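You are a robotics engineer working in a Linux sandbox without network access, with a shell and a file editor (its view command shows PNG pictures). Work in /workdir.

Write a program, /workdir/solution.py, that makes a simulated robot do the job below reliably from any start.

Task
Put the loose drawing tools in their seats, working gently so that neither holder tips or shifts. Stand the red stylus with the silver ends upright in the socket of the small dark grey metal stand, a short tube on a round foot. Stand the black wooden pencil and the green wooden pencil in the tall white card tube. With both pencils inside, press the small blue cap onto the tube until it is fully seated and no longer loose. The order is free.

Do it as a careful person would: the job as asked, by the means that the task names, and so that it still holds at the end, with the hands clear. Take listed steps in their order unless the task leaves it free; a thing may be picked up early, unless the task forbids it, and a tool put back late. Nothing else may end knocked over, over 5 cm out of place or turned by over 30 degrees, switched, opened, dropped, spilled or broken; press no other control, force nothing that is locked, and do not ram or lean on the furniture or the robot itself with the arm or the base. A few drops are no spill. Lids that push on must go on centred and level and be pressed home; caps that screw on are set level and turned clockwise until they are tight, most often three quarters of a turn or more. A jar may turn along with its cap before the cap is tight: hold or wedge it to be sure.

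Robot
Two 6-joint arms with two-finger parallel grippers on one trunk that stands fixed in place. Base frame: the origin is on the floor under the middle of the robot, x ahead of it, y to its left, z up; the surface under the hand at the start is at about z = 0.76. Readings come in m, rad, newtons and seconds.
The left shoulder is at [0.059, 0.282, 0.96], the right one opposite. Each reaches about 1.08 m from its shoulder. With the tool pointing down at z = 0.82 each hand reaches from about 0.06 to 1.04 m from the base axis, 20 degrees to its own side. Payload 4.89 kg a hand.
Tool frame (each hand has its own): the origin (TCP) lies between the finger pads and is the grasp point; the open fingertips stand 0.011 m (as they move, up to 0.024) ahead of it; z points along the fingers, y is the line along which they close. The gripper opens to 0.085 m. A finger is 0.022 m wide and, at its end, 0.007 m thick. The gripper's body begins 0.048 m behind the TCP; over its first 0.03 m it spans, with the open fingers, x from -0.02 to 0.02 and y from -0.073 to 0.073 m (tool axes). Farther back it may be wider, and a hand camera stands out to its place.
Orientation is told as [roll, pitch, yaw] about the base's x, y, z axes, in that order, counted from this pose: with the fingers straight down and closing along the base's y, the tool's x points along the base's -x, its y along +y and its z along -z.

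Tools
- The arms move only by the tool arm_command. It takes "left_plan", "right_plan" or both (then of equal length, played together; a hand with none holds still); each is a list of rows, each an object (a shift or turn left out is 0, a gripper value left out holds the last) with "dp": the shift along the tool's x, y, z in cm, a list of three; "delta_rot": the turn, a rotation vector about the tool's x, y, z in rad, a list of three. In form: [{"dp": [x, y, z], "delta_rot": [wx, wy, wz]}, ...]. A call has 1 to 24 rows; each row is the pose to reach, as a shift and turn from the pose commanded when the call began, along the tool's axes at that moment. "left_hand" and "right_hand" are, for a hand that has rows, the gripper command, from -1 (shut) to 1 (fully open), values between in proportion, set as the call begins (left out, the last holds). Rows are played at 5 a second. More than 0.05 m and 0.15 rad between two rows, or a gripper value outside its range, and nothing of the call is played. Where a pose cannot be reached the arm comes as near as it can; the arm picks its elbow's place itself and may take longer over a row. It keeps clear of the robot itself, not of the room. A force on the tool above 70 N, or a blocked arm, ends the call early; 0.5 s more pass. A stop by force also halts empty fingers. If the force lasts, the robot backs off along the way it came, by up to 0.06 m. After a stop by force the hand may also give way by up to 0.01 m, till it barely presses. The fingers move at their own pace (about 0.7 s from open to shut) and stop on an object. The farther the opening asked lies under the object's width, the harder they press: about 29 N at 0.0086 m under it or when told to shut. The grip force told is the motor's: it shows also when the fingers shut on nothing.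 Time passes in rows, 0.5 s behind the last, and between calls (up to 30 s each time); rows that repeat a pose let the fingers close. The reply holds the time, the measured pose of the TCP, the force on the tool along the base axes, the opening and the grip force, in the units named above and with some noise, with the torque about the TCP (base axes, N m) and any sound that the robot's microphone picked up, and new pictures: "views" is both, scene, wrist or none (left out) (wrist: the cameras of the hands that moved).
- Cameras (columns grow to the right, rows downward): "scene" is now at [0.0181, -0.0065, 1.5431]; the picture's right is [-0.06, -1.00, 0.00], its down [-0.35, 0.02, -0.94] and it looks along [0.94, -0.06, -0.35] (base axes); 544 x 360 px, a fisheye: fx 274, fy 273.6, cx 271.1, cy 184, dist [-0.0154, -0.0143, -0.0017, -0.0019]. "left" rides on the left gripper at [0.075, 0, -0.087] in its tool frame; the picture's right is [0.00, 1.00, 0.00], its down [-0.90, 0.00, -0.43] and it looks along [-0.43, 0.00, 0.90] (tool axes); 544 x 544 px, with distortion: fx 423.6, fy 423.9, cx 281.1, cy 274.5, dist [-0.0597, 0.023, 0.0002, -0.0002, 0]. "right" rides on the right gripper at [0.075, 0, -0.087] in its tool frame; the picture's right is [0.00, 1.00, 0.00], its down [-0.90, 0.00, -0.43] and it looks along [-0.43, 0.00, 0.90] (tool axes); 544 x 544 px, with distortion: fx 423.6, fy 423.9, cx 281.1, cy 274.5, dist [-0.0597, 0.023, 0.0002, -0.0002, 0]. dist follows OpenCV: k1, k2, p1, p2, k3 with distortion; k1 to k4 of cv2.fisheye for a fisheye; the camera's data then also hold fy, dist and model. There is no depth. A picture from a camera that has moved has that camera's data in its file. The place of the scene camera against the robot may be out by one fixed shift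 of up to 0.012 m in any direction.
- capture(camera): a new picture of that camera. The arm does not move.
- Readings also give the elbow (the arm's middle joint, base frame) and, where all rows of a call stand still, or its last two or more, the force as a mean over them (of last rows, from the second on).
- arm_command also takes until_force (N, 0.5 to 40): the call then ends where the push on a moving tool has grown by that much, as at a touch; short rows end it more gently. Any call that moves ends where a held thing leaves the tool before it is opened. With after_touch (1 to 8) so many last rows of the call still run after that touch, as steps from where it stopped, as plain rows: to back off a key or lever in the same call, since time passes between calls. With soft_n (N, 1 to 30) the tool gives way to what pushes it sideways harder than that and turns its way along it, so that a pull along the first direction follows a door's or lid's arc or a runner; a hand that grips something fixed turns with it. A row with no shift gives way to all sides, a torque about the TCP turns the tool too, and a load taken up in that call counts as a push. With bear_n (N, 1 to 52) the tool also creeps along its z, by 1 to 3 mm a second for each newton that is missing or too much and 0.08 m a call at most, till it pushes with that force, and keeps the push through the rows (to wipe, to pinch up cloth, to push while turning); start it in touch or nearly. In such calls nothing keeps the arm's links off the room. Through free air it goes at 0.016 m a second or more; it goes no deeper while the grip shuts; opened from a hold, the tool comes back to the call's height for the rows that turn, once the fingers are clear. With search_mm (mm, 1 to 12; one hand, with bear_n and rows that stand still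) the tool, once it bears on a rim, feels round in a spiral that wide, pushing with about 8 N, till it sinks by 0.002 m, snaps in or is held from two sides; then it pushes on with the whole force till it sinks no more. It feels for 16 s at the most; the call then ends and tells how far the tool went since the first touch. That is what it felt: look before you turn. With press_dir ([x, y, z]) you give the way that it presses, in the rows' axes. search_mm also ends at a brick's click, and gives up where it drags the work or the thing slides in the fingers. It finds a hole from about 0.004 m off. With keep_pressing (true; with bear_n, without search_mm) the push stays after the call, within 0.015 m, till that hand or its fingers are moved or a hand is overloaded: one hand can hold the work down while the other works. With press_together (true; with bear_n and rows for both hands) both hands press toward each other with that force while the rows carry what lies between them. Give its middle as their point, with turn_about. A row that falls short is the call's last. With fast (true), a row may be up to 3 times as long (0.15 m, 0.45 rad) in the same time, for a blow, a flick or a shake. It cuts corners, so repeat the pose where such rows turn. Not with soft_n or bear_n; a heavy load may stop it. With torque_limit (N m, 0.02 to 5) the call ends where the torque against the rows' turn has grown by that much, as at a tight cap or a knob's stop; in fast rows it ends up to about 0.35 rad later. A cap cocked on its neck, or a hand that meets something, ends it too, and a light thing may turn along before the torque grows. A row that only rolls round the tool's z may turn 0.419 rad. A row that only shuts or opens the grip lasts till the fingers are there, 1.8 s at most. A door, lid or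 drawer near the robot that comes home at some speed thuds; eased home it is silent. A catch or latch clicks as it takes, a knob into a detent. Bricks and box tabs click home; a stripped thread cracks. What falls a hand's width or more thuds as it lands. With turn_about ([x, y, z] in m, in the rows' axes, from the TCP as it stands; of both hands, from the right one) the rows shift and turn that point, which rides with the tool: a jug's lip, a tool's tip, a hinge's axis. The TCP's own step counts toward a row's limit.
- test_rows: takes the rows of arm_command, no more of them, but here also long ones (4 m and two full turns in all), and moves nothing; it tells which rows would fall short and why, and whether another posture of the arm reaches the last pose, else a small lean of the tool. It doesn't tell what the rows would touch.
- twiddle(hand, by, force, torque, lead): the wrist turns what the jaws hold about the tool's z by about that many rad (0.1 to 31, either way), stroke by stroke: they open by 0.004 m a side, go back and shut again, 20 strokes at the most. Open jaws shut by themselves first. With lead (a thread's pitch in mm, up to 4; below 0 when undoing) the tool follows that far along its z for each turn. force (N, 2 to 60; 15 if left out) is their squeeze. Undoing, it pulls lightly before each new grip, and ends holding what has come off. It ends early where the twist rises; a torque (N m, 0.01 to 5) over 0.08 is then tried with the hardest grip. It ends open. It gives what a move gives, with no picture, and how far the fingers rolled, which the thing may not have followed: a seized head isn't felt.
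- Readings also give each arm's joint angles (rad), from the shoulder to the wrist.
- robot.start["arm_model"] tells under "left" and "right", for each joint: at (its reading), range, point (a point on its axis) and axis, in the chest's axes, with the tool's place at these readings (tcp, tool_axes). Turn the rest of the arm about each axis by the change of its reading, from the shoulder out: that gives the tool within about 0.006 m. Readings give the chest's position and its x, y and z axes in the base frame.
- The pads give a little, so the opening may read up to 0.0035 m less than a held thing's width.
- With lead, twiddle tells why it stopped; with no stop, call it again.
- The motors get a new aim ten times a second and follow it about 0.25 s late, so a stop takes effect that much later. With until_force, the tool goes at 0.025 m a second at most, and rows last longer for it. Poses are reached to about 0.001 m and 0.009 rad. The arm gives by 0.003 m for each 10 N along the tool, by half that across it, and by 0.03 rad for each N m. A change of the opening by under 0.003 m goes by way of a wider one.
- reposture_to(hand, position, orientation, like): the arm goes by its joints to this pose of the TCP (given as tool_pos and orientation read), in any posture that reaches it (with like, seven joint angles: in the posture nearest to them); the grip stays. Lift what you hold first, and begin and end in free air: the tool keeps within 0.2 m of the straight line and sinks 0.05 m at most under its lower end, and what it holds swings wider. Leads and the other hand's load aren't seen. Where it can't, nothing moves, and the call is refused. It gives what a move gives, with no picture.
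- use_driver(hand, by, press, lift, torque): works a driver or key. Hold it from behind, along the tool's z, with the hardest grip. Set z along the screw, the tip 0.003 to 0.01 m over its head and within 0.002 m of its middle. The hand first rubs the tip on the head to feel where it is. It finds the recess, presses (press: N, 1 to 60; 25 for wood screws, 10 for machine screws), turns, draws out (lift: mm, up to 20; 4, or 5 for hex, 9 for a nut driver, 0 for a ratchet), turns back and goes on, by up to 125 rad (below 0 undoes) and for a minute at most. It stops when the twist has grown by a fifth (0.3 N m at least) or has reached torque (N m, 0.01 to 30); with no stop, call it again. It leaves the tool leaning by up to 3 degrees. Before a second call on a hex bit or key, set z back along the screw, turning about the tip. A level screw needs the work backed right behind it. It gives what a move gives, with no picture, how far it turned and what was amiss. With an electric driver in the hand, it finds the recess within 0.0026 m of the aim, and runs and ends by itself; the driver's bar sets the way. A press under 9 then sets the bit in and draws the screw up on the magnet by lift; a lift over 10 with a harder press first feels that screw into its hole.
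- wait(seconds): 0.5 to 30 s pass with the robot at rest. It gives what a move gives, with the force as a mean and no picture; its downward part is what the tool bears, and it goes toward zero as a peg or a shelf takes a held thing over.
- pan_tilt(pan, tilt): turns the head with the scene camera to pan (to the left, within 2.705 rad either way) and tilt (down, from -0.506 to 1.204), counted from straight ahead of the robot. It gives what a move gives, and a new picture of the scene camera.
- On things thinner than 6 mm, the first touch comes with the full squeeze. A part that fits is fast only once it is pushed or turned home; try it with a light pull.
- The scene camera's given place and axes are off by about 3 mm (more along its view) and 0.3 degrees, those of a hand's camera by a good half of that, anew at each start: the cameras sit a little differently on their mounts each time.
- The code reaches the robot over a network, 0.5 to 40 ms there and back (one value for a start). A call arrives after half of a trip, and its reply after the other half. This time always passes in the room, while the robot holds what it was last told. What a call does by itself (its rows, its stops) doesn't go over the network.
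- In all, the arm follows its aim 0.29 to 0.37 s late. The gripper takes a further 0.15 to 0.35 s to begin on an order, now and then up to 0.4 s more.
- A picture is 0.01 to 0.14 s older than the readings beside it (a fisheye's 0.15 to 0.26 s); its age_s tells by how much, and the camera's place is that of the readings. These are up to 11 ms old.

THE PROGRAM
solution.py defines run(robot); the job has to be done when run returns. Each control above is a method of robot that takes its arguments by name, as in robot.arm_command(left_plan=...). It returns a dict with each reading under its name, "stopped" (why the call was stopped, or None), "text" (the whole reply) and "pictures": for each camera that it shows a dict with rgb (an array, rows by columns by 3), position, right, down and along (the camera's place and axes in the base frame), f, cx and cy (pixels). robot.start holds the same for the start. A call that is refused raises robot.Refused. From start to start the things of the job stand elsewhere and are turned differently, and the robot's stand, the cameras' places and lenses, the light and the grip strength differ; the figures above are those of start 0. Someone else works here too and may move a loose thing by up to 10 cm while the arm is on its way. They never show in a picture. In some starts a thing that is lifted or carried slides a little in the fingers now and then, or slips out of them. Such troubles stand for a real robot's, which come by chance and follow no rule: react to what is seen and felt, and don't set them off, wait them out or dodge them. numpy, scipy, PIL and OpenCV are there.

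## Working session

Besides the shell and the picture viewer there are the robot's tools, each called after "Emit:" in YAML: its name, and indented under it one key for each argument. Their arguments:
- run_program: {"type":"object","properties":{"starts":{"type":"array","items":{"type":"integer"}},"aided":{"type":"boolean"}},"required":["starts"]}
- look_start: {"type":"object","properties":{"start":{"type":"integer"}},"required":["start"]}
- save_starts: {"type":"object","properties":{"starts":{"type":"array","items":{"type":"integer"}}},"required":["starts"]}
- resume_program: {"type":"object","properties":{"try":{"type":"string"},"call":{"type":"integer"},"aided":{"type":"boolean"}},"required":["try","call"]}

Start 0 reads:
time: 0.0
left_tool_pos: [0.5219, 0.2817, 1.1181]
left_orientation: [0.0, 0.0, 0.0]
left_force: [0.3, -0.7, -0.3]
left_torque: [0.01, 0.02, -0.02]
left_grip_width: 0.0848
left_grip_force: 0.1
left_joint angles: [0.009, -0.066, 0.0, 1.698, 1.632, 1.571, 0.009]
left_elbow: [0.0331, 0.413, 1.384]
right_tool_pos: [0.5852, -0.1889, 1.094]
right_orientation: [0.0, 0.0, 0.0]
right_force: [-0.8, -0.9, -0.6]
right_torque: [0.02, 0.04, 0.03]
right_grip_width: 0.0853
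right_grip_force: 0.0
right_joint angles: [0.18, 0.161, 0.0, 1.52, 1.682, 1.571, 0.18]
right_elbow: [0.125, -0.3999, 1.3788]
chest position: [0.0001, 0.0001, 0.96]
chest axes: [[1.0, -0.0002, 0.0], [0.0002, 1.0, 0.0], [0.0, 0.0, 1.0]]
head pan, tilt: [-0.063, 0.353]
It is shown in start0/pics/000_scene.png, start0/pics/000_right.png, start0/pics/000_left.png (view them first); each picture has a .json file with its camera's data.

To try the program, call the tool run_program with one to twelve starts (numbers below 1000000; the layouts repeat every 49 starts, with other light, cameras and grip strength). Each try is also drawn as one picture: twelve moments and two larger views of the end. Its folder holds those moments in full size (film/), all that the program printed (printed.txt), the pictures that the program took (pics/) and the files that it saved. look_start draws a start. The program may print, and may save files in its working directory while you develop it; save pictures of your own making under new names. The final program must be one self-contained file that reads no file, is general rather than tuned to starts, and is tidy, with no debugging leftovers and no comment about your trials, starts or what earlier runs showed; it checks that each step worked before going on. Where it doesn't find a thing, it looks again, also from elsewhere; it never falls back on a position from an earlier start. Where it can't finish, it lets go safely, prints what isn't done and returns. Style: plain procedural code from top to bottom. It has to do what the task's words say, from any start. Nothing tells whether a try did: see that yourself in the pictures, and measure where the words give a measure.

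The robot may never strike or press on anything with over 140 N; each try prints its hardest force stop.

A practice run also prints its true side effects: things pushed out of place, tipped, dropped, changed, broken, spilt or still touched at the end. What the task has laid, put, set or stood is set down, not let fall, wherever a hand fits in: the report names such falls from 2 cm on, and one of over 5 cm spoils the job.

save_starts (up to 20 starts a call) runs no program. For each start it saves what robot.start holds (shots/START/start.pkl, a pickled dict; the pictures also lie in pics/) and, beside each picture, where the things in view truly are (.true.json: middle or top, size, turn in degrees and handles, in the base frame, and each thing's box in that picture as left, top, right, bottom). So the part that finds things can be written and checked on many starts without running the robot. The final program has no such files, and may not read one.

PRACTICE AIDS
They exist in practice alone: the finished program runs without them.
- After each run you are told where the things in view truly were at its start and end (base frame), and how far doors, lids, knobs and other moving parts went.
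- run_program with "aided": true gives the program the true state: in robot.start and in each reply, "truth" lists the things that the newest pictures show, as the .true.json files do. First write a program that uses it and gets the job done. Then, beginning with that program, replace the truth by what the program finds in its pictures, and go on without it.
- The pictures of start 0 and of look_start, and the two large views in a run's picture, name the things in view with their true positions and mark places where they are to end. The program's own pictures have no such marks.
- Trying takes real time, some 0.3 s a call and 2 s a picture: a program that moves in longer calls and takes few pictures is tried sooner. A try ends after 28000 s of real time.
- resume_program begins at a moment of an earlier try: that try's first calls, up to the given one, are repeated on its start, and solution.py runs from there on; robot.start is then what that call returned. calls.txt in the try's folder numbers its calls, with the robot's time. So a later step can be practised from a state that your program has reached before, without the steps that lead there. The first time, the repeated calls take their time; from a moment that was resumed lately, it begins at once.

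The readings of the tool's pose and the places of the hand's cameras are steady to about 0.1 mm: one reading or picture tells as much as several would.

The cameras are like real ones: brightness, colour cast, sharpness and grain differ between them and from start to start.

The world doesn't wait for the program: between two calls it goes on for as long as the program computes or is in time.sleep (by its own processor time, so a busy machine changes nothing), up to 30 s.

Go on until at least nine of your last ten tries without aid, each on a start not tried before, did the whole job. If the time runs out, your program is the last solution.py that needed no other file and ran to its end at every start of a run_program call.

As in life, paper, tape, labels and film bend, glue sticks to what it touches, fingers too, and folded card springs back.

```bash
cd /workdir; ls -laR . | head -50; cat start0/pics/*.json; nproc; free -g; python3 -c "import cv2, numpy, scipy, sys; print(cv2.__version__, numpy.__version__, scipy.__version__, sys.version)"
```

```text
.:
total 16
drwxr-xr-x  4 agent agent 4096 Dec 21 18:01 .
drwxr-xr-x 22 root  root  4096 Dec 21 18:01 ..
drwxr-xr-x  2 agent agent 4096 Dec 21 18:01 pics
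drwxr-xr-x  3 agent agent 4096 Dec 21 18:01 start0

./pics:
total 8
drwxr-xr-x 2 agent agent 4096 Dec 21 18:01 .
drwxr-xr-x 4 agent agent 4096 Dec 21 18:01 ..

./start0:
total 12
drwxr-xr-x 3 agent agent 4096 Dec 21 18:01 .
drwxr-xr-x 4 agent agent 4096 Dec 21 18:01 ..
drwxr-xr-x 2 agent agent 4096 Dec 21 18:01 pics

./start0/pics:
total 944
drwxr-xr-x 2 agent agent   4096 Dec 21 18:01 .
drwxr-xr-x 3 agent agent   4096 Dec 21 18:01 ..
-rw-r--r-- 1 agent agent    275 Jan  1  1970 000_left.json
-rw-r--r-- 1 agent agent 334202 Jan  1  1970 000_left.png
-rw-r--r-- 1 agent agent    275 Jan  1  1970 000_right.json
-rw-r--r-- 1 agent agent 335351 Jan  1  1970 000_right.png
-rw-r--r-- 1 agent agent    277 Jan  1  1970 000_scene.json
-rw-r--r-- 1 agent agent 271614 Jan  1  1970 000_scene.png
{"position": [0.4476, 0.2812, 1.2045], "right": [0.0007, 1.0, -0.0002], "down": [0.9033, -0.0006, 0.4289], "along": [0.4289, -0.0005, -0.9033], "f": 423.6, "cx": 281.1, "cy": 274.5, "fy": 423.9, "dist": [-0.0597, 0.023, 0.0002, -0.0002, 0], "model": "radial", "age_s": 0.041}{"position": [0.5098, -0.1876, 1.1811], "right": [0.0006, 1.0, 0.0001], "down": [0.9033, -0.0006, 0.4292], "along": [0.4292, -0.0002, -0.9033], "f": 423.6, "cx": 281.1, "cy": 274.5, "fy": 423.9, "dist": [-0.0597, 0.023, 0.0002, -0.0002, 0], "model": "radial", "age_s": 0.036}{"position": [0.0181, -0.0065, 1.5431], "right": [-0.0631, -0.998, 0.0], "down": [-0.3453, 0.0218, -0.9382], "along": [0.9364, -0.0592, -0.346], "f": 274.0, "cx": 271.1, "cy": 184.0, "fy": 273.6, "dist": [-0.0154, -0.0143, -0.0017, -0.0019], "model": "fisheye", "age_s": 0.239}2
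               total        used        free      shared  buff/cache   available
Mem:               3           0           3           0           0           3
Swap:              0           0           0
4.12.0 2.3.5 1.16.1 3.13.15 (main, Aug  5 2026, 12:25:43) [GCC 15.3.0]
```

View /workdir/start0/pics/000_scene.png

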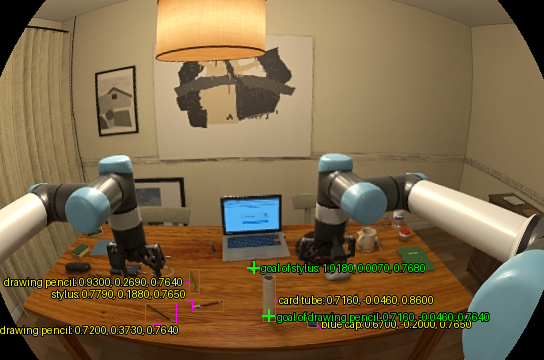

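View /workdir/start0/pics/000_right.png

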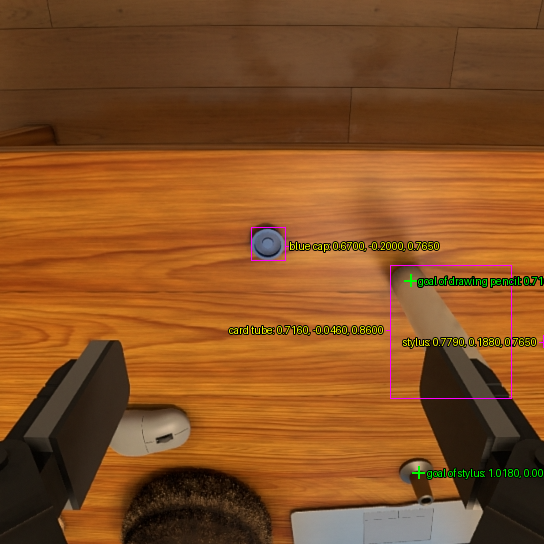

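View /workdir/start0/pics/000_left.png

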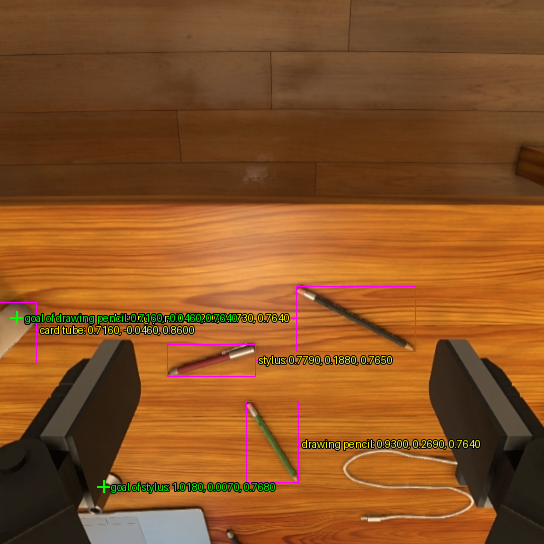

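Emit:
save_starts:
  starts: [0,1,2,3,4,5,6,7,8,9,10,11,12,13,14,15,16,17,18,19]

```text
shots/0: start.pkl, pics/000_scene.true.json, pics/000_right.true.json, pics/000_left.true.json
shots/1: start.pkl, pics/000_scene.true.json, pics/000_right.true.json, pics/000_left.true.json
shots/2: start.pkl, pics/000_scene.true.json, pics/000_right.true.json, pics/000_left.true.json
shots/3: start.pkl, pics/000_scene.true.json, pics/000_right.true.json, pics/000_left.true.json
shots/4: start.pkl, pics/000_scene.true.json, pics/000_right.true.json, pics/000_left.true.json
shots/5: start.pkl, pics/000_scene.true.json, pics/000_right.true.json, pics/000_left.true.json
shots/6: start.pkl, pics/000_scene.true.json, pics/000_right.true.json, pics/000_left.true.json
shots/7: start.pkl, pics/000_scene.true.json, pics/000_right.true.json, pics/000_left.true.json
shots/8: start.pkl, pics/000_scene.true.json, pics/000_right.true.json, pics/000_left.true.json
shots/9: start.pkl, pics/000_scene.true.json, pics/000_right.true.json, pics/000_left.true.json
shots/10: start.pkl, pics/000_scene.true.json, pics/000_right.true.json, pics/000_left.true.json
shots/11: start.pkl, pics/000_scene.true.json, pics/000_right.true.json, pics/000_left.true.json
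shots/12: start.pkl, pics/000_scene.true.json, pics/000_right.true.json, pics/000_left.true.json
shots/13: start.pkl, pics/000_scene.true.json, pics/000_right.true.json, pics/000_left.true.json
shots/14: start.pkl, pics/000_scene.true.json, pics/000_right.true.json, pics/000_left.true.json
shots/15: start.pkl, pics/000_scene.true.json, pics/000_right.true.json, pics/000_left.true.json
shots/16: start.pkl, pics/000_scene.true.json, pics/000_right.true.json, pics/000_left.true.json
shots/17: start.pkl, pics/000_scene.true.json, pics/000_right.true.json, pics/000_left.true.json
shots/18: start.pkl, pics/000_scene.true.json, pics/000_right.true.json, pics/000_left.true.json
shots/19: start.pkl, pics/000_scene.true.json, pics/000_right.true.json, pics/000_left.true.json
```

```bash
cd /workdir; ls shots/0 shots/0/pics; cat shots/0/pics/*.true.json; python3 -c "
import pickle, pprint
d=pickle.load(open('shots/0/start.pkl','rb'))
for k,v in d.items():
    if k=='pictures':
        for c,p in v.items(): print(c,{a:(b.shape if hasattr(b,'shape') and a=='rgb' else b) for a,b in p.items()})
    else: print(k, repr(v))
"
```

```text
shots/0:
pics
start.pkl

shots/0/pics:
000_left.json
000_left.png
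000_left.true.json
000_right.json
000_right.png
000_right.true.json
000_scene.json
000_scene.png
000_scene.true.json
{"time_s": 0.0, "things": [{"name": "stylus", "centre": [0.779, 0.188, 0.765], "size": [0.122, 0.014, 0.009], "yaw": 109.0, "tilt": 3, "foot_top_z": [0.76, 0.77], "box": [167, 344, 255, 376]}, {"name": "stylus stand", "top": [1.018, 0.007, 0.768], "size": [0.019, 0.019], "yaw": 140.0}, {"name": "drawing pencil", "centre": [0.72, 0.373, 0.764], "size": [0.172, 0.008, 0.008], "yaw": 60.0, "tilt": 0, "foot_top_z": [0.76, 0.768], "box": [296, 286, 415, 351]}, {"name": "pencil tube", "top": [0.716, -0.046, 0.764], "size": [0.023, 0.023], "yaw": -65.0}, {"name": "drawing pencil", "centre": [0.93, 0.269, 0.764], "size": [0.172, 0.008, 0.008], "yaw": 24.0, "tilt": 0, "foot_top_z": [0.76, 0.768], "box": [246, 401, 298, 482]}, {"name": "card tube", "centre": [0.716, -0.046, 0.86], "size": [0.037, 0.037, 0.2], "yaw": -65.0, "tilt": 0, "foot_top_z": [0.76, 0.96], "box": [-4, 302, 36, 363]}, {"name": "blue cap", "centre": [0.67, -0.2, 0.765], "size": [0.034, 0.034, 0.01], "yaw": -90.0, "tilt": 0, "foot_top_z": [0.76, 0.77]}]}{"time_s": 0.0, "things": [{"name": "stylus", "centre": [0.779, 0.188, 0.765], "size": [0.122, 0.014, 0.009], "yaw": 109.0, "tilt": 3, "foot_top_z": [0.76, 0.77], "box": [543, 335, 566, 347]}, {"name": "stylus stand", "top": [1.018, 0.007, 0.768], "size": [0.019, 0.019], "yaw": 140.0}, {"name": "drawing pencil", "centre": [0.72, 0.373, 0.764], "size": [0.172, 0.008, 0.008], "yaw": 60.0, "tilt": 0, "foot_top_z": [0.76, 0.768]}, {"name": "pencil tube", "top": [0.716, -0.046, 0.764], "size": [0.023, 0.023], "yaw": -65.0}, {"name": "drawing pencil", "centre": [0.93, 0.269, 0.764], "size": [0.172, 0.008, 0.008], "yaw": 24.0, "tilt": 0, "foot_top_z": [0.76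, 0.768]}, {"name": "card tube", "centre": [0.716, -0.046, 0.86], "size": [0.037, 0.037, 0.2], "yaw": -65.0, "tilt": 0, "foot_top_z": [0.76, 0.96], "box": [390, 265, 511, 398]}, {"name": "blue cap", "centre": [0.67, -0.2, 0.765], "size": [0.034, 0.034, 0.01], "yaw": -90.0, "tilt": 0, "foot_top_z": [0.76, 0.77], "box": [251, 227, 285, 260]}]}{"time_s": 0.0, "things": [{"name": "stylus", "centre": [0.779, 0.188, 0.765], "size": [0.122, 0.014, 0.009], "yaw": 109.0, "tilt": 3, "foot_top_z": [0.76, 0.77], "box": [192, 299, 223, 311]}, {"name": "stylus stand", "top": [1.018, 0.007, 0.768], "size": [0.019, 0.019], "yaw": 140.0}, {"name": "drawing pencil", "centre": [0.72, 0.373, 0.764], "size": [0.172, 0.008, 0.008], "yaw": 60.0, "tilt": 0, "foot_top_z": [0.76, 0.768], "box": [145, 303, 176, 323]}, {"name": "pencil tube", "top": [0.716, -0.046, 0.764], "size": [0.023, 0.023], "yaw": -65.0}, {"name": "drawing pencil", "centre": [0.93, 0.269, 0.764], "size": [0.172, 0.008, 0.008], "yaw": 24.0, "tilt": 0, "foot_top_z": [0.76, 0.768], "box": [189, 269, 199, 293]}, {"name": "card tube", "centre": [0.716, -0.046, 0.86], "size": [0.037, 0.037, 0.2], "yaw": -65.0, "tilt": 0, "foot_top_z": [0.76, 0.96], "box": [263, 275, 275, 321]}, {"name": "blue cap", "centre": [0.67, -0.2, 0.765], "size": [0.034, 0.034, 0.01], "yaw": -90.0, "tilt": 0, "foot_top_z": [0.76, 0.77], "box": [307, 319, 317, 327]}]}stopped None
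text 'time: 0.0\nleft_tool_pos: [0.5219, 0.2817, 1.1181]\nleft_orientation: [0.0, 0.0, 0.0]\nleft_force: [0.3, -0.7, -0.3]\nleft_torque: [0.01, 0.02, -0.02]\nleft_grip_width: 0.0848\nleft_grip_force: 0.1\nleft_joint angles: [0.009, -0.066, 0.0, 1.698, 1.632, 1.571, 0.009]\nleft_elbow: [0.0331, 0.413, 1.384]\nright_tool_pos: [0.5852, -0.1889, 1.094]\nright_orientation: [0.0, 0.0, 0.0]\nright_force: [-0.8, -0.9, -0.6]\nright_torque: [0.02, 0.04, 0.03]\nright_grip_width: 0.0853\nright_grip_force: 0.0\nright_joint angles: [0.18, 0.161, 0.0, 1.52, 1.682, 1.571, 0.18]\nright_elbow: [0.125, -0.3999, 1.3788]\nchest position: [0.0001, 0.0001, 0.96]\nchest axes: [[1.0, -0.0002, 0.0], [0.0002, 1.0, 0.0], [0.0, 0.0, 1.0]]\nhead pan, tilt: [-0.063, 0.353]'
time 0.0
left_tool_pos [0.5219, 0.2817, 1.1181]
left_orientation [0.0, 0.0, 0.0]
left_force [0.3, -0.7, -0.3]
left_torque [0.01, 0.02, -0.02]
left_grip_width 0.0848
left_grip_force 0.1
left_joint angles [0.009, -0.066, 0.0, 1.698, 1.632, 1.571, 0.009]
left_elbow [0.0331, 0.413, 1.384]
right_tool_pos [0.5852, -0.1889, 1.094]
right_orientation [0.0, 0.0, 0.0]
right_force [-0.8, -0.9, -0.6]
right_torque [0.02, 0.04, 0.03]
right_grip_width 0.0853
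right_grip_force 0.0
right_joint angles [0.18, 0.161, 0.0, 1.52, 1.682, 1.571, 0.18]
right_elbow [0.125, -0.3999, 1.3788]
chest position [0.0001, 0.0001, 0.96]
chest axes [[1.0, -0.0002, 0.0], [0.0002, 1.0, 0.0], [0.0, 0.0, 1.0]]
head pan, tilt [-0.063, 0.353]
scene {'position': array([ 0.0181, -0.0065,  1.5431]), 'right': array([-0.0631, -0.998 ,  0.    ]), 'down': array([-0.3453,  0.0218, -0.9382]), 'along': array([ 0.9364, -0.0592, -0.346 ]), 'f': 274.0, 'cx': 271.1, 'cy': 184.0, 'fy': 273.6, 'dist': array([-0.0154, -0.0143, -0.0017, -0.0019]), 'model': 'fisheye', 'age_s': 0.239, 'rgb': (360, 544, 3)}
right {'position': array([ 0.5098, -0.1876,  1.1811]), 'right': array([6.e-04, 1.e+00, 1.e-04]), 'down': array([ 9.033e-01, -6.000e-04,  4.292e-01]), 'along': array([ 4.292e-01, -2.000e-04, -9.033e-01]), 'f': 423.6, 'cx': 281.1, 'cy': 274.5, 'fy': 423.9, 'dist': array([-0.0597,  0.023 ,  0.0002, -0.0002,  0.    ]), 'model': 'radial', 'age_s': 0.036, 'rgb': (544, 544, 3)}
left {'position': array([0.4476, 0.2812, 1.2045]), 'right': array([ 7.e-04,  1.e+00, -2.e-04]), 'down': array([ 9.033e-01, -6.000e-04,  4.289e-01]), 'along': array([ 4.289e-01, -5.000e-04, -9.033e-01]), 'f': 423.6, 'cx': 281.1, 'cy': 274.5, 'fy': 423.9, 'dist': array([-0.0597,  0.023 ,  0.0002, -0.0002,  0.    ]), 'model': 'radial', 'age_s': 0.041, 'rgb': (544, 544, 3)}
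arm_model {'left': {'at': [0.00855, -0.0665, 0.0, 1.69803, 1.63171, 1.57045, 0.00855], 'range': [[-2.96706, 2.96706], [-1.65806, 1.95477], [0.0, 0.0], [0.03491, 2.86234], [-1.15192, 4.76475], [-2.96706, 2.96706], [-3.05433, 3.05433]], 'point': [[0.06, 0.42, 0.0], [0.0588, 0.282, 0.0], [0.0588, 0.282, 0.0], [0.0317, 0.4132, 0.4241], [0.423, 0.4099, 0.4002], [0.4219, 0.2829, 0.4002], [0.5219, 0.282, 0.3003]], 'axis': [[0.0, 0.0, -1.0], [0.0086, 1.0, 0.0], [0.0, 0.0, 0.0], [0.0086, 1.0, 0.0], [-0.0086, -1.0, 0.0], [1.0, -0.0086, 0.0001], [-0.0001, 0.0004, 1.0]], 'slides': [False, False, False, False, False, False, False], 'tcp': [0.5219, 0.282, 0.1582], 'tool_axes': [[-1.0, -0.0001, -0.0001], [-0.0001, 1.0, -0.0004], [0.0001, -0.0004, -1.0]]}, 'right': {'at': [0.17925, 0.16127, 0.0, 1.52088, 1.6825, 1.5708, 0.17925], 'range': [[-2.96706, 2.96706], [-1.65806, 1.95477], [0.0, 0.0], [0.03491, 2.86234], [-1.15192, 4.76475], [-2.96706, 2.96706], [-3.05433, 3.05433]], 'point': [[0.06, -0.42, 0.0], [0.0354, -0.2842, 0.0], [0.0354, -0.2842, 0.0], [0.1259, -0.4009, 0.4195], [0.5093, -0.3315, 0.3759], [0.4866, -0.2065, 0.3759], [0.5851, -0.1887, 0.2759]], 'axis': [[0.0, 0.0, 1.0], [-0.1782, 0.984, 0.0], [0.0, 0.0, 0.0], [-0.1782, 0.984, 0.0], [0.1782, -0.984, 0.0], [-0.984, -0.1782, -0.0003], [0.0003, 0.0, -1.0]], 'slides': [False, False, False, False, False, False, False], 'tcp': [0.5851, -0.1887, 0.1339], 'tool_axes': [[-1.0, 0.0001, -0.0003], [0.0001, 1.0, 0.0], [0.0003, 0.0, -1.0]]}}
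```

Emit:
save_starts:
  starts: [20,21,22,23,24,25,26,27,28,29]

```text
shots/20: start.pkl, pics/000_scene.true.json, pics/000_right.true.json, pics/000_left.true.json
shots/21: start.pkl, pics/000_scene.true.json, pics/000_right.true.json, pics/000_left.true.json
shots/22: start.pkl, pics/000_scene.true.json, pics/000_right.true.json, pics/000_left.true.json
shots/23: start.pkl, pics/000_scene.true.json, pics/000_right.true.json, pics/000_left.true.json
shots/24: start.pkl, pics/000_scene.true.json, pics/000_right.true.json, pics/000_left.true.json
shots/25: start.pkl, pics/000_scene.true.json, pics/000_right.true.json, pics/000_left.true.json
shots/26: start.pkl, pics/000_scene.true.json, pics/000_right.true.json, pics/000_left.true.json
shots/27: start.pkl, pics/000_scene.true.json, pics/000_right.true.json, pics/000_left.true.json
shots/28: start.pkl, pics/000_scene.true.json, pics/000_right.true.json, pics/000_left.true.json
shots/29: start.pkl, pics/000_scene.true.json, pics/000_right.true.json, pics/000_left.true.json
```

```bash
cd /workdir; cat > summ.py <<'E'
import json,glob,pickle,sys,os
for s in sorted(int(x) for x in os.listdir('shots')):
    seen={}
    for c in ['scene','left','right']:
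        for t in json.load(open(f'shots/{s}/pics/000_{c}.true.json'))['things']:
            k=(t['name'],tuple(t.get('centre',t.get('top'))))
            seen[k]=t
    d=pickle.load(open(f'shots/{s}/start.pkl','rb'))
    print(s,d['left_tool_pos'],d['right_tool_pos'],d['left_orientation'],d['right_orientation'],d['chest position'],d['head pan, tilt'])
    for k,t in seen.items():
        print('    ',k[0],k[1],t['size'],t['yaw'],t.get('tilt'),t.get('foot_top_z'))
E
python3 summ.py | head -170
```

```text
0 [0.5219, 0.2817, 1.1181] [0.5852, -0.1889, 1.094] [0.0, 0.0, 0.0] [0.0, 0.0, 0.0] [0.0001, 0.0001, 0.96] [-0.063, 0.353]
     stylus (0.779, 0.188, 0.765) [0.122, 0.014, 0.009] 109.0 3 [0.76, 0.77]
     stylus stand (1.018, 0.007, 0.768) [0.019, 0.019] 140.0 None None
     drawing pencil (0.72, 0.373, 0.764) [0.172, 0.008, 0.008] 60.0 0 [0.76, 0.768]
     pencil tube (0.716, -0.046, 0.764) [0.023, 0.023] -65.0 None None
     drawing pencil (0.93, 0.269, 0.764) [0.172, 0.008, 0.008] 24.0 0 [0.76, 0.768]
     card tube (0.716, -0.046, 0.86) [0.037, 0.037, 0.2] -65.0 0 [0.76, 0.96]
     blue cap (0.67, -0.2, 0.765) [0.034, 0.034, 0.01] -90.0 0 [0.76, 0.77]
1 [0.4621, 0.1073, 1.1999] [0.5287, -0.3657, 1.1677] [0.0, 0.0, 0.0] [0.0, 0.0, 0.0] [0.0, -0.0001, 0.96] [-0.33, 0.569]
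     stylus (0.733, -0.081, 0.765) [0.122, 0.014, 0.009] -105.0 3 [0.76, 0.77]
     stylus stand (0.965, 0.13, 0.768) [0.019, 0.019] 4.0 None None
     drawing pencil (0.875, 0.205, 0.764) [0.172, 0.008, 0.008] -64.0 0 [0.76, 0.768]
     pencil tube (0.544, -0.41, 0.764) [0.023, 0.023] -89.0 None None
     drawing pencil (0.643, 0.226, 0.764) [0.172, 0.008, 0.008] 79.0 0 [0.76, 0.768]
     card tube (0.544, -0.41, 0.86) [0.037, 0.037, 0.2] -89.0 0 [0.76, 0.96]
     blue cap (0.62, -0.25, 0.765) [0.034, 0.034, 0.01] -90.0 0 [0.76, 0.77]
2 [0.5967, 0.1902, 1.1337] [0.62, -0.3098, 1.1023] [0.0, 0.0, 0.0] [0.0, 0.0, 0.0] [0.0001, 0.0, 0.9601] [-0.211, 0.461]
     stylus (0.689, -0.01, 0.765) [0.122, 0.014, 0.009] 121.0 3 [0.76, 0.77]
     stylus stand (0.955, 0.178, 0.768) [0.019, 0.019] -13.0 None None
     drawing pencil (0.607, 0.202, 0.764) [0.172, 0.008, 0.008] -106.0 0 [0.76, 0.768]
     pencil tube (0.923, -0.105, 0.764) [0.023, 0.023] -67.0 None None
     drawing pencil (0.775, 0.237, 0.764) [0.172, 0.008, 0.008] -65.0 0 [0.76, 0.768]
     card tube (0.923, -0.105, 0.86) [0.037, 0.037, 0.2] -67.0 0 [0.76, 0.96]
     blue cap (0.67, -0.25, 0.765) [0.034, 0.034, 0.01] -90.0 0 [0.76, 0.77]
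3 [0.5456, 0.129, 1.116] [0.5066, -0.2394, 1.1262] [0.0, 0.0, 0.0] [0.0, 0.0, 0.0] [0.0, -0.0001, 0.9599] [0.079, 0.963]
     stylus (0.556, -0.035, 0.765) [0.122, 0.014, 0.009] 129.0 3 [0.76, 0.77]
     stylus stand (0.786, 0.003, 0.768) [0.019, 0.019] 47.0 None None
     drawing pencil (0.614, 0.266, 0.764) [0.172, 0.008, 0.008] -137.0 0 [0.76, 0.768]
     pencil tube (0.605, -0.298, 0.764) [0.023, 0.023] 16.0 None None
     drawing pencil (0.774, 0.341, 0.764) [0.172, 0.008, 0.008] -116.0 0 [0.76, 0.768]
     card tube (0.605, -0.298, 0.86) [0.037, 0.037, 0.2] 16.0 0 [0.76, 0.96]
     blue cap (0.57, -0.2, 0.765) [0.034, 0.034, 0.01] -90.0 0 [0.76, 0.77]
     stylus stand (0.786, 0.003, 0.785) [0.048, 0.048, 0.05] 47.0 0 [0.76, 0.81]
4 [0.5283, 0.187, 1.1727] [0.5909, -0.3713, 1.1577] [0.0, 0.0, 0.0] [-0.004, -0.002, 0.0] [-0.0001, -0.0, 0.9601] [0.068, 0.471]
     stylus (0.938, -0.016, 0.765) [0.122, 0.014, 0.009] 39.0 3 [0.76, 0.77]
     stylus stand (0.863, 0.227, 0.768) [0.019, 0.019] -37.0 None None
     drawing pencil (0.645, 0.397, 0.764) [0.172, 0.008, 0.008] -92.0 0 [0.76, 0.768]
     pencil tube (0.651, -0.416, 0.764) [0.023, 0.023] -175.0 None None
     drawing pencil (0.761, 0.447, 0.764) [0.172, 0.008, 0.008] -39.0 0 [0.76, 0.768]
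     card tube (0.651, -0.416, 0.86) [0.037, 0.037, 0.2] -175.0 0 [0.76, 0.96]
     blue cap (0.62, -0.25, 0.765) [0.034, 0.034, 0.01] -90.0 0 [0.76, 0.77]
5 [0.4543, 0.1363, 1.1996] [0.6001, -0.2638, 1.0909] [0.0, 0.0, 0.0] [0.0, 0.0, 0.0] [-0.0002, 0.0001, 0.96] [-0.157, 0.538]
     stylus (0.821, 0.287, 0.765) [0.122, 0.014, 0.009] -52.0 3 [0.76, 0.77]
     stylus stand (0.935, -0.063, 0.768) [0.019, 0.019] -110.0 None None
     drawing pencil (0.892, 0.094, 0.764) [0.172, 0.008, 0.008] -19.0 0 [0.76, 0.768]
     pencil tube (0.986, -0.273, 0.764) [0.023, 0.023] -39.0 None None
     drawing pencil (0.819, 0.5, 0.764) [0.172, 0.008, 0.008] 120.0 0 [0.76, 0.768]
     card tube (0.986, -0.273, 0.86) [0.037, 0.037, 0.2] -39.0 0 [0.76, 0.96]
     blue cap (0.67, -0.25, 0.765) [0.034, 0.034, 0.01] -90.0 0 [0.76, 0.77]
6 [0.5705, 0.3628, 1.1265] [0.5404, -0.1484, 1.1481] [0.0, 0.0, 0.0] [0.0, 0.0, 0.0] [0.0, 0.0001, 0.9601] [-0.164, 0.74]
     stylus (0.709, 0.074, 0.765) [0.122, 0.014, 0.009] -146.0 3 [0.76, 0.77]
     stylus stand (0.816, 0.119, 0.768) [0.019, 0.019] -179.0 None None
     drawing pencil (0.712, 0.233, 0.764) [0.172, 0.008, 0.008] 81.0 0 [0.76, 0.768]
     pencil tube (0.603, 0.029, 0.764) [0.023, 0.023] -47.0 None None
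     drawing pencil (0.792, 0.256, 0.764) [0.172, 0.008, 0.008] -69.0 0 [0.76, 0.768]
     card tube (0.603, 0.029, 0.86) [0.037, 0.037, 0.2] -47.0 0 [0.76, 0.96]
     blue cap (0.57, -0.2, 0.765) [0.034, 0.034, 0.01] -90.0 0 [0.76, 0.77]
7 [0.5479, 0.119, 1.1373] [0.5604, -0.3353, 1.1825] [0.0, 0.0, 0.0] [0.0, 0.0, 0.0] [-0.0003, 0.0, 0.9601] [0.325, 0.661]
     stylus (0.723, 0.175, 0.765) [0.122, 0.014, 0.009] 99.0 3 [0.76, 0.77]
     stylus stand (0.789, 0.072, 0.768) [0.019, 0.019] -99.0 None None
     drawing pencil (0.611, 0.025, 0.764) [0.172, 0.008, 0.008] 110.0 0 [0.76, 0.768]
     pencil tube (0.549, -0.276, 0.764) [0.023, 0.023] -83.0 None None
     drawing pencil (0.593, 0.315, 0.764) [0.172, 0.008, 0.008] 124.0 0 [0.76, 0.768]
     card tube (0.549, -0.276, 0.86) [0.037, 0.037, 0.2] -83.0 0 [0.76, 0.96]
     blue cap (0.62, -0.3, 0.765) [0.034, 0.034, 0.01] -90.0 0 [0.76, 0.77]
     stylus stand (0.789, 0.072, 0.785) [0.048, 0.048, 0.05] -99.0 0 [0.76, 0.81]
8 [0.519, 0.2112, 1.1243] [0.5396, -0.2605, 1.1527] [0.0, 0.0, 0.0] [0.0, 0.0, 0.0] [-0.0002, 0.0, 0.96] [0.021, 0.682]
     stylus (0.625, -0.032, 0.765) [0.122, 0.014, 0.009] 160.0 3 [0.76, 0.77]
     stylus stand (0.692, 0.112, 0.768) [0.019, 0.019] -179.0 None None
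     drawing pencil (0.826, 0.201, 0.764) [0.172, 0.008, 0.008] -104.0 0 [0.76, 0.768]
     pencil tube (0.671, -0.401, 0.764) [0.023, 0.023] -90.0 None None
     drawing pencil (0.755, 0.5, 0.764) [0.172, 0.008, 0.008] -107.0 0 [0.76, 0.768]
     card tube (0.671, -0.401, 0.86) [0.037, 0.037, 0.2] -90.0 0 [0.76, 0.96]
     blue cap (0.62, -0.2, 0.765) [0.034, 0.034, 0.01] -90.0 0 [0.76, 0.77]
     stylus stand (0.692, 0.112, 0.785) [0.048, 0.048, 0.05] -179.0 0 [0.76, 0.81]
9 [0.5592, 0.21, 1.1607] [0.5427, -0.3028, 1.1153] [0.0, 0.0, 0.0] [0.0, 0.0, 0.0] [0.0001, -0.0, 0.96] [0.138, 1.016]
     stylus (0.831, 0.119, 0.765) [0.122, 0.014, 0.009] 3.0 3 [0.76, 0.77]
     stylus stand (0.712, -0.085, 0.768) [0.019, 0.019] 164.0 None None
     drawing pencil (0.706, 0.349, 0.764) [0.172, 0.008, 0.008] 26.0 0 [0.76, 0.768]
     pencil tube (0.889, -0.266, 0.764) [0.023, 0.023] -141.0 None None
     drawing pencil (0.798, 0.245, 0.764) [0.172, 0.008, 0.008] 154.0 0 [0.76, 0.768]
     card tube (0.889, -0.266, 0.86) [0.037, 0.037, 0.2] -141.0 0 [0.76, 0.96]
     blue cap (0.67, -0.25, 0.765) [0.034, 0.034, 0.01] -90.0 0 [0.76, 0.77]
     stylus stand (0.712, -0.085, 0.785) [0.048, 0.048, 0.05] 164.0 0 [0.76, 0.81]
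10 [0.4648, 0.0949, 1.1667] [0.6275, -0.3968, 1.1368] [0.0, 0.0, 0.0] [-0.002, 0.0, 0.0] [0.0001, 0.0, 0.96] [0.227, 0.574]
     stylus (0.859, -0.097, 0.765) [0.122, 0.014, 0.009] -137.0 3 [0.76, 0.77]
     stylus stand (0.966, 0.248, 0.768) [0.019, 0.019] 41.0 None None
     drawing pencil (0.782, 0.261, 0.764) [0.172, 0.008, 0.008] 133.0 0 [0.76, 0.768]
     pencil tube (0.679, -0.435, 0.764) [0.023, 0.023] 118.0 None None
     drawing pencil (0.763, 0.456, 0.764) [0.172, 0.008, 0.008] -99.0 0 [0.76, 0.768]
     card tube (0.679, -0.435, 0.86) [0.037, 0.037, 0.2] 118.0 0 [0.76, 0.96]
     blue cap (0.62, -0.25, 0.765) [0.034, 0.034, 0.01] -90.0 0 [0.76, 0.77]
     computer mouse (0.875, -0.41, 0.779) [0.063, 0.112, 0.038] 6.0 0 [0.76, 0.798]
11 [0.5732, 0.3153, 1.1966] [0.5204, -0.208, 1.1784] [0.0, 0.0, 0.0] [0.0, 0.0, 0.0] [-0.0, 0.0001, 0.9599] [0.323, 0.719]
     stylus (0.627, 0.141, 0.765) [0.122, 0.014, 0.009] 112.0 3 [0.76, 0.77]
     stylus stand (0.965, 0.187, 0.768) [0.019, 0.019] 107.0 None None
     drawing pencil (0.582, 0.514, 0.764) [0.172, 0.008, 0.008] 145.0 9 [0.759, 0.768]
     pencil tube (0.719, -0.247, 0.764) [0.023, 0.023] -117.0 None None
     drawing pencil (0.758, 0.22, 0.764) [0.172, 0.008, 0.008] -104.0 0 [0.76, 0.768]
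     card tube (0.719, -0.247, 0.86) [0.037, 0.037, 0.2] -117.0 0 [0.76, 0.96]
     blue cap (0.62, -0.2, 0.765) [0.034, 0.034, 0.01] -90.0 0 [0.76, 0.77]
12 [0.4556, 0.1313, 1.1873] [0.4839, -0.2829, 1.1589] [0.0, 0.0, 0.0] [0.0, 0.0, 0.0] [-0.0001, 0.0, 0.9599] [0.218, 0.56]
     stylus (0.626, -0.106, 0.765) [0.122, 0.014, 0.009] 47.0 3 [0.76, 0.77]
     stylus stand (0.905, -0.026, 0.768) [0.019, 0.019] 20.0 None None
     drawing pencil (0.655, 0.128, 0.764) [0.172, 0.008, 0.008] -98.0 0 [0.76, 0.768]
     pencil tube (0.869, -0.224, 0.764) [0.023, 0.023] 134.0 None None
     drawing pencil (0.707, 0.439, 0.764) [0.172, 0.008, 0.008] 166.0 0 [0.76, 0.768]
     card tube (0.869, -0.224, 0.86) [0.037, 0.037, 0.2] 134.0 0 [0.76, 0.96]
     blue cap (0.62, -0.3, 0.765) [0.034, 0.034, 0.01] -90.0 0 [0.76, 0.77]
13 [0.4626, 0.1049, 1.1616] [0.4686, -0.3075, 1.1862] [0.0, 0.0, 0.0] [0.0, 0.0, 0.0] [0.0001, -0.0, 0.9599] [0.044, 0.593]
     stylus (0.64, -0.112, 0.765) [0.122, 0.014, 0.009] 153.0 3 [0.76, 0.77]
     stylus stand (0.57, 0.011, 0.768) [0.019, 0.019] -165.0 None None
     drawing pencil (0.517, 0.314, 0.764) [0.172, 0.008, 0.008] -94.0 0 [0.76, 0.768]
     pencil tube (0.71, -0.245, 0.764) [0.023, 0.023] 143.0 None None
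     drawing pencil (0.896, 0.147, 0.764) [0.172, 0.008, 0.008] -179.0 0 [0.76, 0.768]
     card tube (0.71, -0.245, 0.86) [0.037, 0.037, 0.2] 143.0 0 [0.76, 0.96]
     stylus stand (0.57, 0.011, 0.785) [0.048, 0.048, 0.05] -165.0 0 [0.76, 0.81]
     blue cap (0.57, -0.25, 0.765) [0.034, 0.034, 0.01] -90.0 0 [0.76, 0.77]
14 [0.5249, 0.1963, 1.1652] [0.5399, -0.1508, 1.1448] [0.0, 0.0, 0.0] [0.0, 0.0, 0.0] [0.0001, 0.0, 0.9599] [0.171, 0.688]
     stylus (0.636, -0.015, 0.765) [0.122, 0.014, 0.009] 21.0 3 [0.76, 0.77]
     stylus stand (0.915, 0.175, 0.768) [0.019, 0.019] 90.0 None None
     drawing pencil (0.598, 0.48, 0.764) [0.172, 0.008, 0.008] -84.0 0 [0.76, 0.768]
     pencil tube (0.879, -0.235, 0.764) [0.023, 0.023] -167.0 None None
     drawing pencil (0.785, 0.467, 0.764) [0.172, 0.008, 0.008] -32.0 0 [0.76, 0.768]
     card tube (0.879, -0.235, 0.86) [0.037, 0.037, 0.2] -167.0 0 [0.76, 0.96]
     blue cap (0.62, -0.2, 0.765) [0.034, 0.034, 0.01] -90.0 0 [0.76, 0.77]
15 [0.4974, 0.2585, 1.1393] [0.5554, -0.2853, 1.1281] [0.0, 0.0, 0.0] [0.0, 0.0, 0.0] [0.0001, 0.0001, 0.96] [0.028, 0.984]
     stylus (0.633, -0.051, 0.765) [0.122, 0.014, 0.009] -145.0 3 [0.76, 0.77]
     stylus stand (0.839, -0.031, 0.768) [0.019, 0.019] 38.0 None None
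     drawing pencil (0.634, 0.507, 0.764) [0.172, 0.008, 0.008] -162.0 0 [0.76, 0.768]
     pencil tube (0.915, -0.133, 0.764) [0.023, 0.023] 109.0 None None
     drawing pencil (0.885, 0.231, 0.764) [0.172, 0.008, 0.008] 118.0 0 [0.76, 0.768]
     card tube (0.915, -0.133, 0.86) [0.037, 0.037, 0.2] 109.0 0 [0.76, 0.96]
     blue cap (0.62, -0.25, 0.765) [0.034, 0.034, 0.01] -90.0 0 [0.76, 0.77]
16 [0.5392, 0.154, 1.1626] [0.5756, -0.3832, 1.1176] [0.0, 0.0, -0.001] [-0.002, 0.0, 0.0] [0.0001, -0.0001, 0.96] [-0.211, 0.677]
     stylus (0.659, 0.187, 0.765) [0.122, 0.014, 0.009] 144.0 3 [0.76, 0.77]
     stylus stand (0.965, 0.185, 0.768) [0.019, 0.019] -134.0 None None
     drawing pencil (0.847, 0.376, 0.764) [0.172, 0.008, 0.008] 100.0 0 [0.76, 0.768]
     pencil tube (0.637, -0.44, 0.764) [0.023, 0.023] 173.0 None None
     drawing pencil (0.843, 0.104, 0.764) [0.172, 0.008, 0.008] 144.0 0 [0.76, 0.768]
     card tube (0.637, -0.44, 0.86) [0.037, 0.037, 0.2] 173.0 0 [0.76, 0.96]
     blue cap (0.62, -0.25, 0.765) [0.034, 0.034, 0.01] -90.0 0 [0.76, 0.77]
17 [0.5327, 0.1749, 1.1109] [0.575, -0.29, 1.0937] [0.0, 0.0, 0.0] [0.0, 0.0, 0.0] [-0.0001, -0.0001, 0.96] [-0.051, 0.901]
     stylus (0.88, -0.149, 0.765) [0.122, 0.014, 0.009] -117.0 3 [0.76, 0.77]
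     stylus stand (0.62, 0.03, 0.768) [0.019, 0.019] -50.0 None None
     drawing pencil (0.623, 0.252, 0.764) [0.172, 0.008, 0.008] 85.0 0 [0.76, 0.768]
     pencil tube (0.819, -0.332, 0.764) [0.023, 0.023] -148.0 None None
     drawing pencil (1.005, 0.188, 0.764) [0.172, 0.008, 0.008] -64.0 0 [0.76, 0.768]
     card tube (0.819, -0.332, 0.86) [0.037, 0.037, 0.2] -148.0 0 [0.76, 0.96]
     blue cap (0.62, -0.3, 0.765) [0.034, 0.034, 0.01] -90.0 0 [0.76, 0.77]
     stylus stand (0.62, 0.03, 0.785) [0.048, 0.048, 0.05] -50.0 0 [0.76, 0.81]
18 [0.5855, 0.2723, 1.1507] [0.5052, -0.2428, 1.1769] [0.0, 0.0, 0.0] [0.0, 0.0, 0.0] [0.0001, 0.0, 0.9602] [0.253, 1.091]
     stylus (0.65, 0.065, 0.765) [0.122, 0.014, 0.009] 103.0 3 [0.76, 0.77]
     stylus stand (0.864, 0.105, 0.768) [0.019, 0.019] 23.0 None None
     drawing pencil (0.835, 0.371, 0.764) [0.172, 0.008, 0.008] 83.0 0 [0.76, 0.768]
     pencil tube (0.833, -0.135, 0.764) [0.023, 0.023] 170.0 None None
     drawing pencil (0.685, 0.365, 0.764) [0.172, 0.008, 0.008] 58.0 0 [0.76, 0.768]
     card tube (0.833, -0.135, 0.86) [0.037, 0.037, 0.2] 170.0 0 [0.76, 0.96]
     blue cap (0.67, -0.25, 0.765) [0.034, 0.034, 0.01] -90.0 0 [0.76, 0.77]
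19 [0.4915, 0.2696, 1.1613] [0.4943, -0.2643, 1.1663] [0.0, 0.0, 0.0] [0.0, 0.0, 0.0] [-0.0001, 0.0, 0.9601] [-0.176, 0.998]
     stylus (0.649, 0.135, 0.765) [0.122, 0.014, 0.009] 25.0 3 [0.76, 0.77]
     stylus stand (0.815, 0.019, 0.768) [0.019, 0.019] -106.0 None None
     drawing pencil (0.748, 0.451, 0.764) [0.172, 0.008, 0.008] -142.0 0 [0.76, 0.768]
     pencil tube (0.879, -0.186, 0.764) [0.023, 0.023] 140.0 None None
     drawing pencil (0.593, 0.249, 0.764) [0.172, 0.008, 0.008] -157.0 0 [0.76, 0.768]
     card tube (0.879, -0.186, 0.86) [0.037, 0.037, 0.2] 140.0 0 [0.76, 0.96]
     blue cap (0.62, -0.25, 0.765) [0.034, 0.034, 0.01] -90.0 0 [0.76, 0.77]
20 [0.6425, 0.3017, 1.0919] [0.5242, -0.198, 1.1681] [0.0, 0.0, 0.0] [0.0, 0.0, 0.0] [-0.0, -0.0, 0.9599] [0.309, 0.88]
     stylus (0.812, 0.208, 0.765) [0.122, 0.014, 0.009] -4.0 3 [0.76, 0.77]
     stylus stand (1.021, 0.251, 0.768) [0.019, 0.019] 79.0 None None
```

```bash
cd /workdir; mkdir -p viz; cat > mont.py <<'E'
import pickle,sys,numpy as np,cv2
def m(ids,name):
    rows=[]
    for s in ids:
        d=pickle.load(open(f'shots/{s}/start.pkl','rb'))['pictures']
        sc=np.zeros((544,544,3),np.uint8); sc[92:452]=d['scene']['rgb']
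        cv2.putText(sc,str(s),(10,40),0,1.2,(255,255,255),2)
        rows.append(np.hstack([sc,d['right']['rgb'],d['left']['rgb']]))
    cv2.imwrite(name,np.vstack(rows)[...,::-1])
m([1,2,3],'viz/m1.png'); m([4,7,9],'viz/m2.png')
ims=[pickle.load(open(f'shots/{s}/start.pkl','rb'))['pictures']['scene']['rgb'] for s in range(10,30)]
cv2.imwrite('viz/m3.png',np.vstack([np.hstack(ims[i:i+4]) for i in range(0,20,4)])[...,::-1])
E
python3 mont.py; python3 summ.py | tail -n +168 | cut -c1-90
```

```text
20 [0.6425, 0.3017, 1.0919] [0.5242, -0.198, 1.1681] [0.0, 0.0, 0.0] [0.0, 0.0, 0.0] [-0.0
     stylus (0.812, 0.208, 0.765) [0.122, 0.014, 0.009] -4.0 3 [0.76, 0.77]
     stylus stand (1.021, 0.251, 0.768) [0.019, 0.019] 79.0 None None
     drawing pencil (0.684, 0.42, 0.764) [0.172, 0.008, 0.008] -53.0 0 [0.76, 0.768]
     pencil tube (0.745, -0.402, 0.764) [0.023, 0.023] 10.0 None None
     drawing pencil (0.63, 0.215, 0.764) [0.172, 0.008, 0.008] -111.0 0 [0.76, 0.768]
     card tube (0.745, -0.402, 0.86) [0.037, 0.037, 0.2] 10.0 0 [0.76, 0.96]
     blue cap (0.62, -0.2, 0.765) [0.034, 0.034, 0.01] -90.0 0 [0.76, 0.77]
21 [0.4609, 0.1123, 1.1724] [0.633, -0.39, 1.1339] [0.0, 0.0, 0.0] [-0.001, 0.0, 0.0] [0.0
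     stylus (0.641, 0.076, 0.765) [0.122, 0.014, 0.009] 27.0 3 [0.76, 0.77]
     stylus stand (0.875, -0.113, 0.768) [0.019, 0.019] 30.0 None None
     drawing pencil (0.639, 0.396, 0.764) [0.172, 0.008, 0.008] -12.0 0 [0.76, 0.768]
     pencil tube (0.797, -0.42, 0.764) [0.023, 0.023] -34.0 None None
     drawing pencil (0.975, 0.228, 0.764) [0.172, 0.008, 0.008] 164.0 0 [0.76, 0.768]
     card tube (0.797, -0.42, 0.86) [0.037, 0.037, 0.2] -34.0 0 [0.76, 0.96]
     blue cap (0.62, -0.3, 0.765) [0.034, 0.034, 0.01] -90.0 0 [0.76, 0.77]
     computer mouse (0.875, -0.46, 0.779) [0.063, 0.112, 0.038] 6.0 0 [0.76, 0.798]
22 [0.474, 0.0173, 1.1644] [0.5248, -0.4031, 1.1128] [0.0, 0.0, 0.0] [-0.002, 0.0, 0.0] [0
     stylus (0.727, -0.205, 0.765) [0.122, 0.014, 0.009] -114.0 3 [0.76, 0.77]
     stylus stand (0.956, -0.003, 0.768) [0.019, 0.019] 1.0 None None
     drawing pencil (0.584, 0.046, 0.764) [0.172, 0.008, 0.008] 57.0 0 [0.76, 0.768]
     pencil tube (0.597, -0.42, 0.764) [0.023, 0.023] 45.0 None None
     drawing pencil (0.851, 0.005, 0.764) [0.172, 0.008, 0.008] 67.0 0 [0.76, 0.768]
     card tube (0.597, -0.42, 0.86) [0.037, 0.037, 0.2] 45.0 0 [0.76, 0.96]
     blue cap (0.62, -0.3, 0.765) [0.034, 0.034, 0.01] -90.0 0 [0.76, 0.77]
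23 [0.5292, 0.1845, 1.1306] [0.4966, -0.2594, 1.1077] [0.0, 0.0, 0.0] [0.0, 0.0, 0.0] [-0.
     stylus (0.724, 0.008, 0.765) [0.122, 0.014, 0.009] -47.0 3 [0.76, 0.77]
     stylus stand (0.643, 0.185, 0.768) [0.019, 0.019] 124.0 None None
     drawing pencil (0.789, 0.315, 0.764) [0.172, 0.008, 0.008] 95.0 0 [0.76, 0.768]
     pencil tube (0.768, -0.323, 0.764) [0.023, 0.023] 135.0 None None
     drawing pencil (0.941, 0.14, 0.764) [0.172, 0.008, 0.008] 46.0 0 [0.76, 0.768]
     card tube (0.768, -0.323, 0.86) [0.037, 0.037, 0.2] 135.0 0 [0.76, 0.96]
     blue cap (0.62, -0.25, 0.765) [0.034, 0.034, 0.01] -90.0 0 [0.76, 0.77]
     stylus stand (0.643, 0.185, 0.785) [0.048, 0.048, 0.05] 124.0 0 [0.76, 0.81]
24 [0.5265, 0.1917, 1.1875] [0.627, -0.261, 1.1071] [0.0, 0.0, 0.0] [0.0, 0.0, 0.0] [0.0, 
     stylus (0.582, -0.009, 0.765) [0.122, 0.014, 0.009] -82.0 3 [0.76, 0.77]
     stylus stand (0.962, -0.003, 0.768) [0.019, 0.019] -153.0 None None
     drawing pencil (0.777, 0.506, 0.764) [0.172, 0.008, 0.008] -20.0 0 [0.76, 0.768]
     pencil tube (0.798, -0.144, 0.764) [0.023, 0.023] 115.0 None None
     drawing pencil (0.901, 0.211, 0.764) [0.172, 0.008, 0.008] -160.0 0 [0.76, 0.768]
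     card tube (0.798, -0.144, 0.86) [0.037, 0.037, 0.2] 115.0 0 [0.76, 0.96]
     blue cap (0.62, -0.2, 0.765) [0.034, 0.034, 0.01] -90.0 0 [0.76, 0.77]
     computer mouse (0.875, -0.36, 0.779) [0.063, 0.112, 0.038] 6.0 0 [0.76, 0.798]
25 [0.5342, 0.1694, 1.1176] [0.5015, -0.2502, 1.125] [0.0, 0.0, 0.0] [0.002, 0.0, 0.0] [-0
     stylus (0.51, -0.026, 0.765) [0.122, 0.014, 0.009] 126.0 3 [0.76, 0.77]
     stylus stand (0.722, -0.045, 0.768) [0.019, 0.019] 100.0 None None
     drawing pencil (0.545, 0.305, 0.764) [0.172, 0.008, 0.008] -152.0 0 [0.76, 0.768]
     pencil tube (0.64, -0.291, 0.764) [0.023, 0.023] 94.0 None None
     drawing pencil (0.771, 0.328, 0.764) [0.172, 0.008, 0.008] -126.0 0 [0.76, 0.768]
     card tube (0.64, -0.291, 0.86) [0.037, 0.037, 0.2] 94.0 0 [0.76, 0.96]
     blue cap (0.57, -0.3, 0.765) [0.034, 0.034, 0.01] -90.0 0 [0.76, 0.77]
     stylus stand (0.722, -0.045, 0.785) [0.048, 0.048, 0.05] 100.0 0 [0.76, 0.81]
26 [0.5278, 0.1889, 1.1781] [0.4918, -0.2683, 1.15] [0.0, 0.0, 0.0] [0.0, 0.0, 0.0] [0.000
     stylus (0.974, -0.092, 0.765) [0.122, 0.014, 0.009] -130.0 3 [0.76, 0.77]
     stylus stand (0.896, 0.23, 0.768) [0.019, 0.019] 128.0 None None
     drawing pencil (0.691, 0.221, 0.764) [0.172, 0.008, 0.008] 138.0 0 [0.76, 0.768]
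     pencil tube (0.734, -0.197, 0.764) [0.023, 0.023] 13.0 None None
     drawing pencil (0.72, 0.41, 0.764) [0.172, 0.008, 0.008] -106.0 0 [0.76, 0.768]
     card tube (0.734, -0.197, 0.86) [0.037, 0.037, 0.2] 13.0 0 [0.76, 0.96]
     blue cap (0.67, -0.3, 0.765) [0.034, 0.034, 0.01] -90.0 0 [0.76, 0.77]
27 [0.5184, 0.2133, 1.1507] [0.5762, -0.2637, 1.164] [0.0, 0.0, 0.0] [0.0, 0.0, 0.0] [-0.0
     stylus (0.854, -0.146, 0.765) [0.122, 0.014, 0.009] 146.0 3 [0.76, 0.77]
     stylus stand (0.959, -0.011, 0.768) [0.019, 0.019] -106.0 None None
     drawing pencil (0.759, 0.491, 0.764) [0.172, 0.008, 0.008] -98.0 0 [0.76, 0.768]
     pencil tube (0.763, -0.169, 0.764) [0.023, 0.023] -180.0 None None
     drawing pencil (0.672, 0.118, 0.764) [0.172, 0.008, 0.008] -48.0 0 [0.76, 0.768]
     card tube (0.763, -0.169, 0.86) [0.037, 0.037, 0.2] -180.0 0 [0.76, 0.96]
     blue cap (0.67, -0.25, 0.765) [0.034, 0.034, 0.01] -90.0 0 [0.76, 0.77]
28 [0.5598, 0.2, 1.1432] [0.6257, -0.2853, 1.0951] [0.0, 0.0, 0.0] [0.0, 0.0, 0.0] [0.0001
     stylus (0.559, 0.063, 0.765) [0.122, 0.014, 0.009] 108.0 3 [0.76, 0.77]
     stylus stand (0.855, 0.178, 0.768) [0.019, 0.019] -49.0 None None
     drawing pencil (0.543, 0.31, 0.764) [0.172, 0.008, 0.008] -75.0 0 [0.76, 0.768]
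     pencil tube (0.848, -0.294, 0.764) [0.023, 0.023] -102.0 None None
     drawing pencil (0.731, 0.08, 0.764) [0.172, 0.008, 0.008] -90.0 0 [0.76, 0.768]
     card tube (0.848, -0.294, 0.86) [0.037, 0.037, 0.2] -102.0 0 [0.76, 0.96]
     blue cap (0.62, -0.25, 0.765) [0.034, 0.034, 0.01] -90.0 0 [0.76, 0.77]
     computer mouse (0.875, -0.41, 0.779) [0.063, 0.112, 0.038] 6.0 0 [0.76, 0.798]
29 [0.5394, 0.1523, 1.1559] [0.564, -0.4877, 1.1521] [0.0, 0.0, 0.0] [0.0, 0.0, 0.0] [0.00
     stylus (0.615, -0.109, 0.765) [0.122, 0.014, 0.009] 131.0 3 [0.76, 0.77]
     stylus stand (0.783, -0.116, 0.768) [0.019, 0.019] -43.0 None None
     drawing pencil (0.697, 0.076, 0.764) [0.172, 0.008, 0.008] -61.0 0 [0.76, 0.768]
     pencil tube (0.734, -0.379, 0.764) [0.023, 0.023] -115.0 None None
     drawing pencil (0.59, 0.289, 0.764) [0.172, 0.008, 0.008] -158.0 9 [0.759, 0.768]
     card tube (0.734, -0.379, 0.86) [0.037, 0.037, 0.2] -115.0 0 [0.76, 0.96]
```

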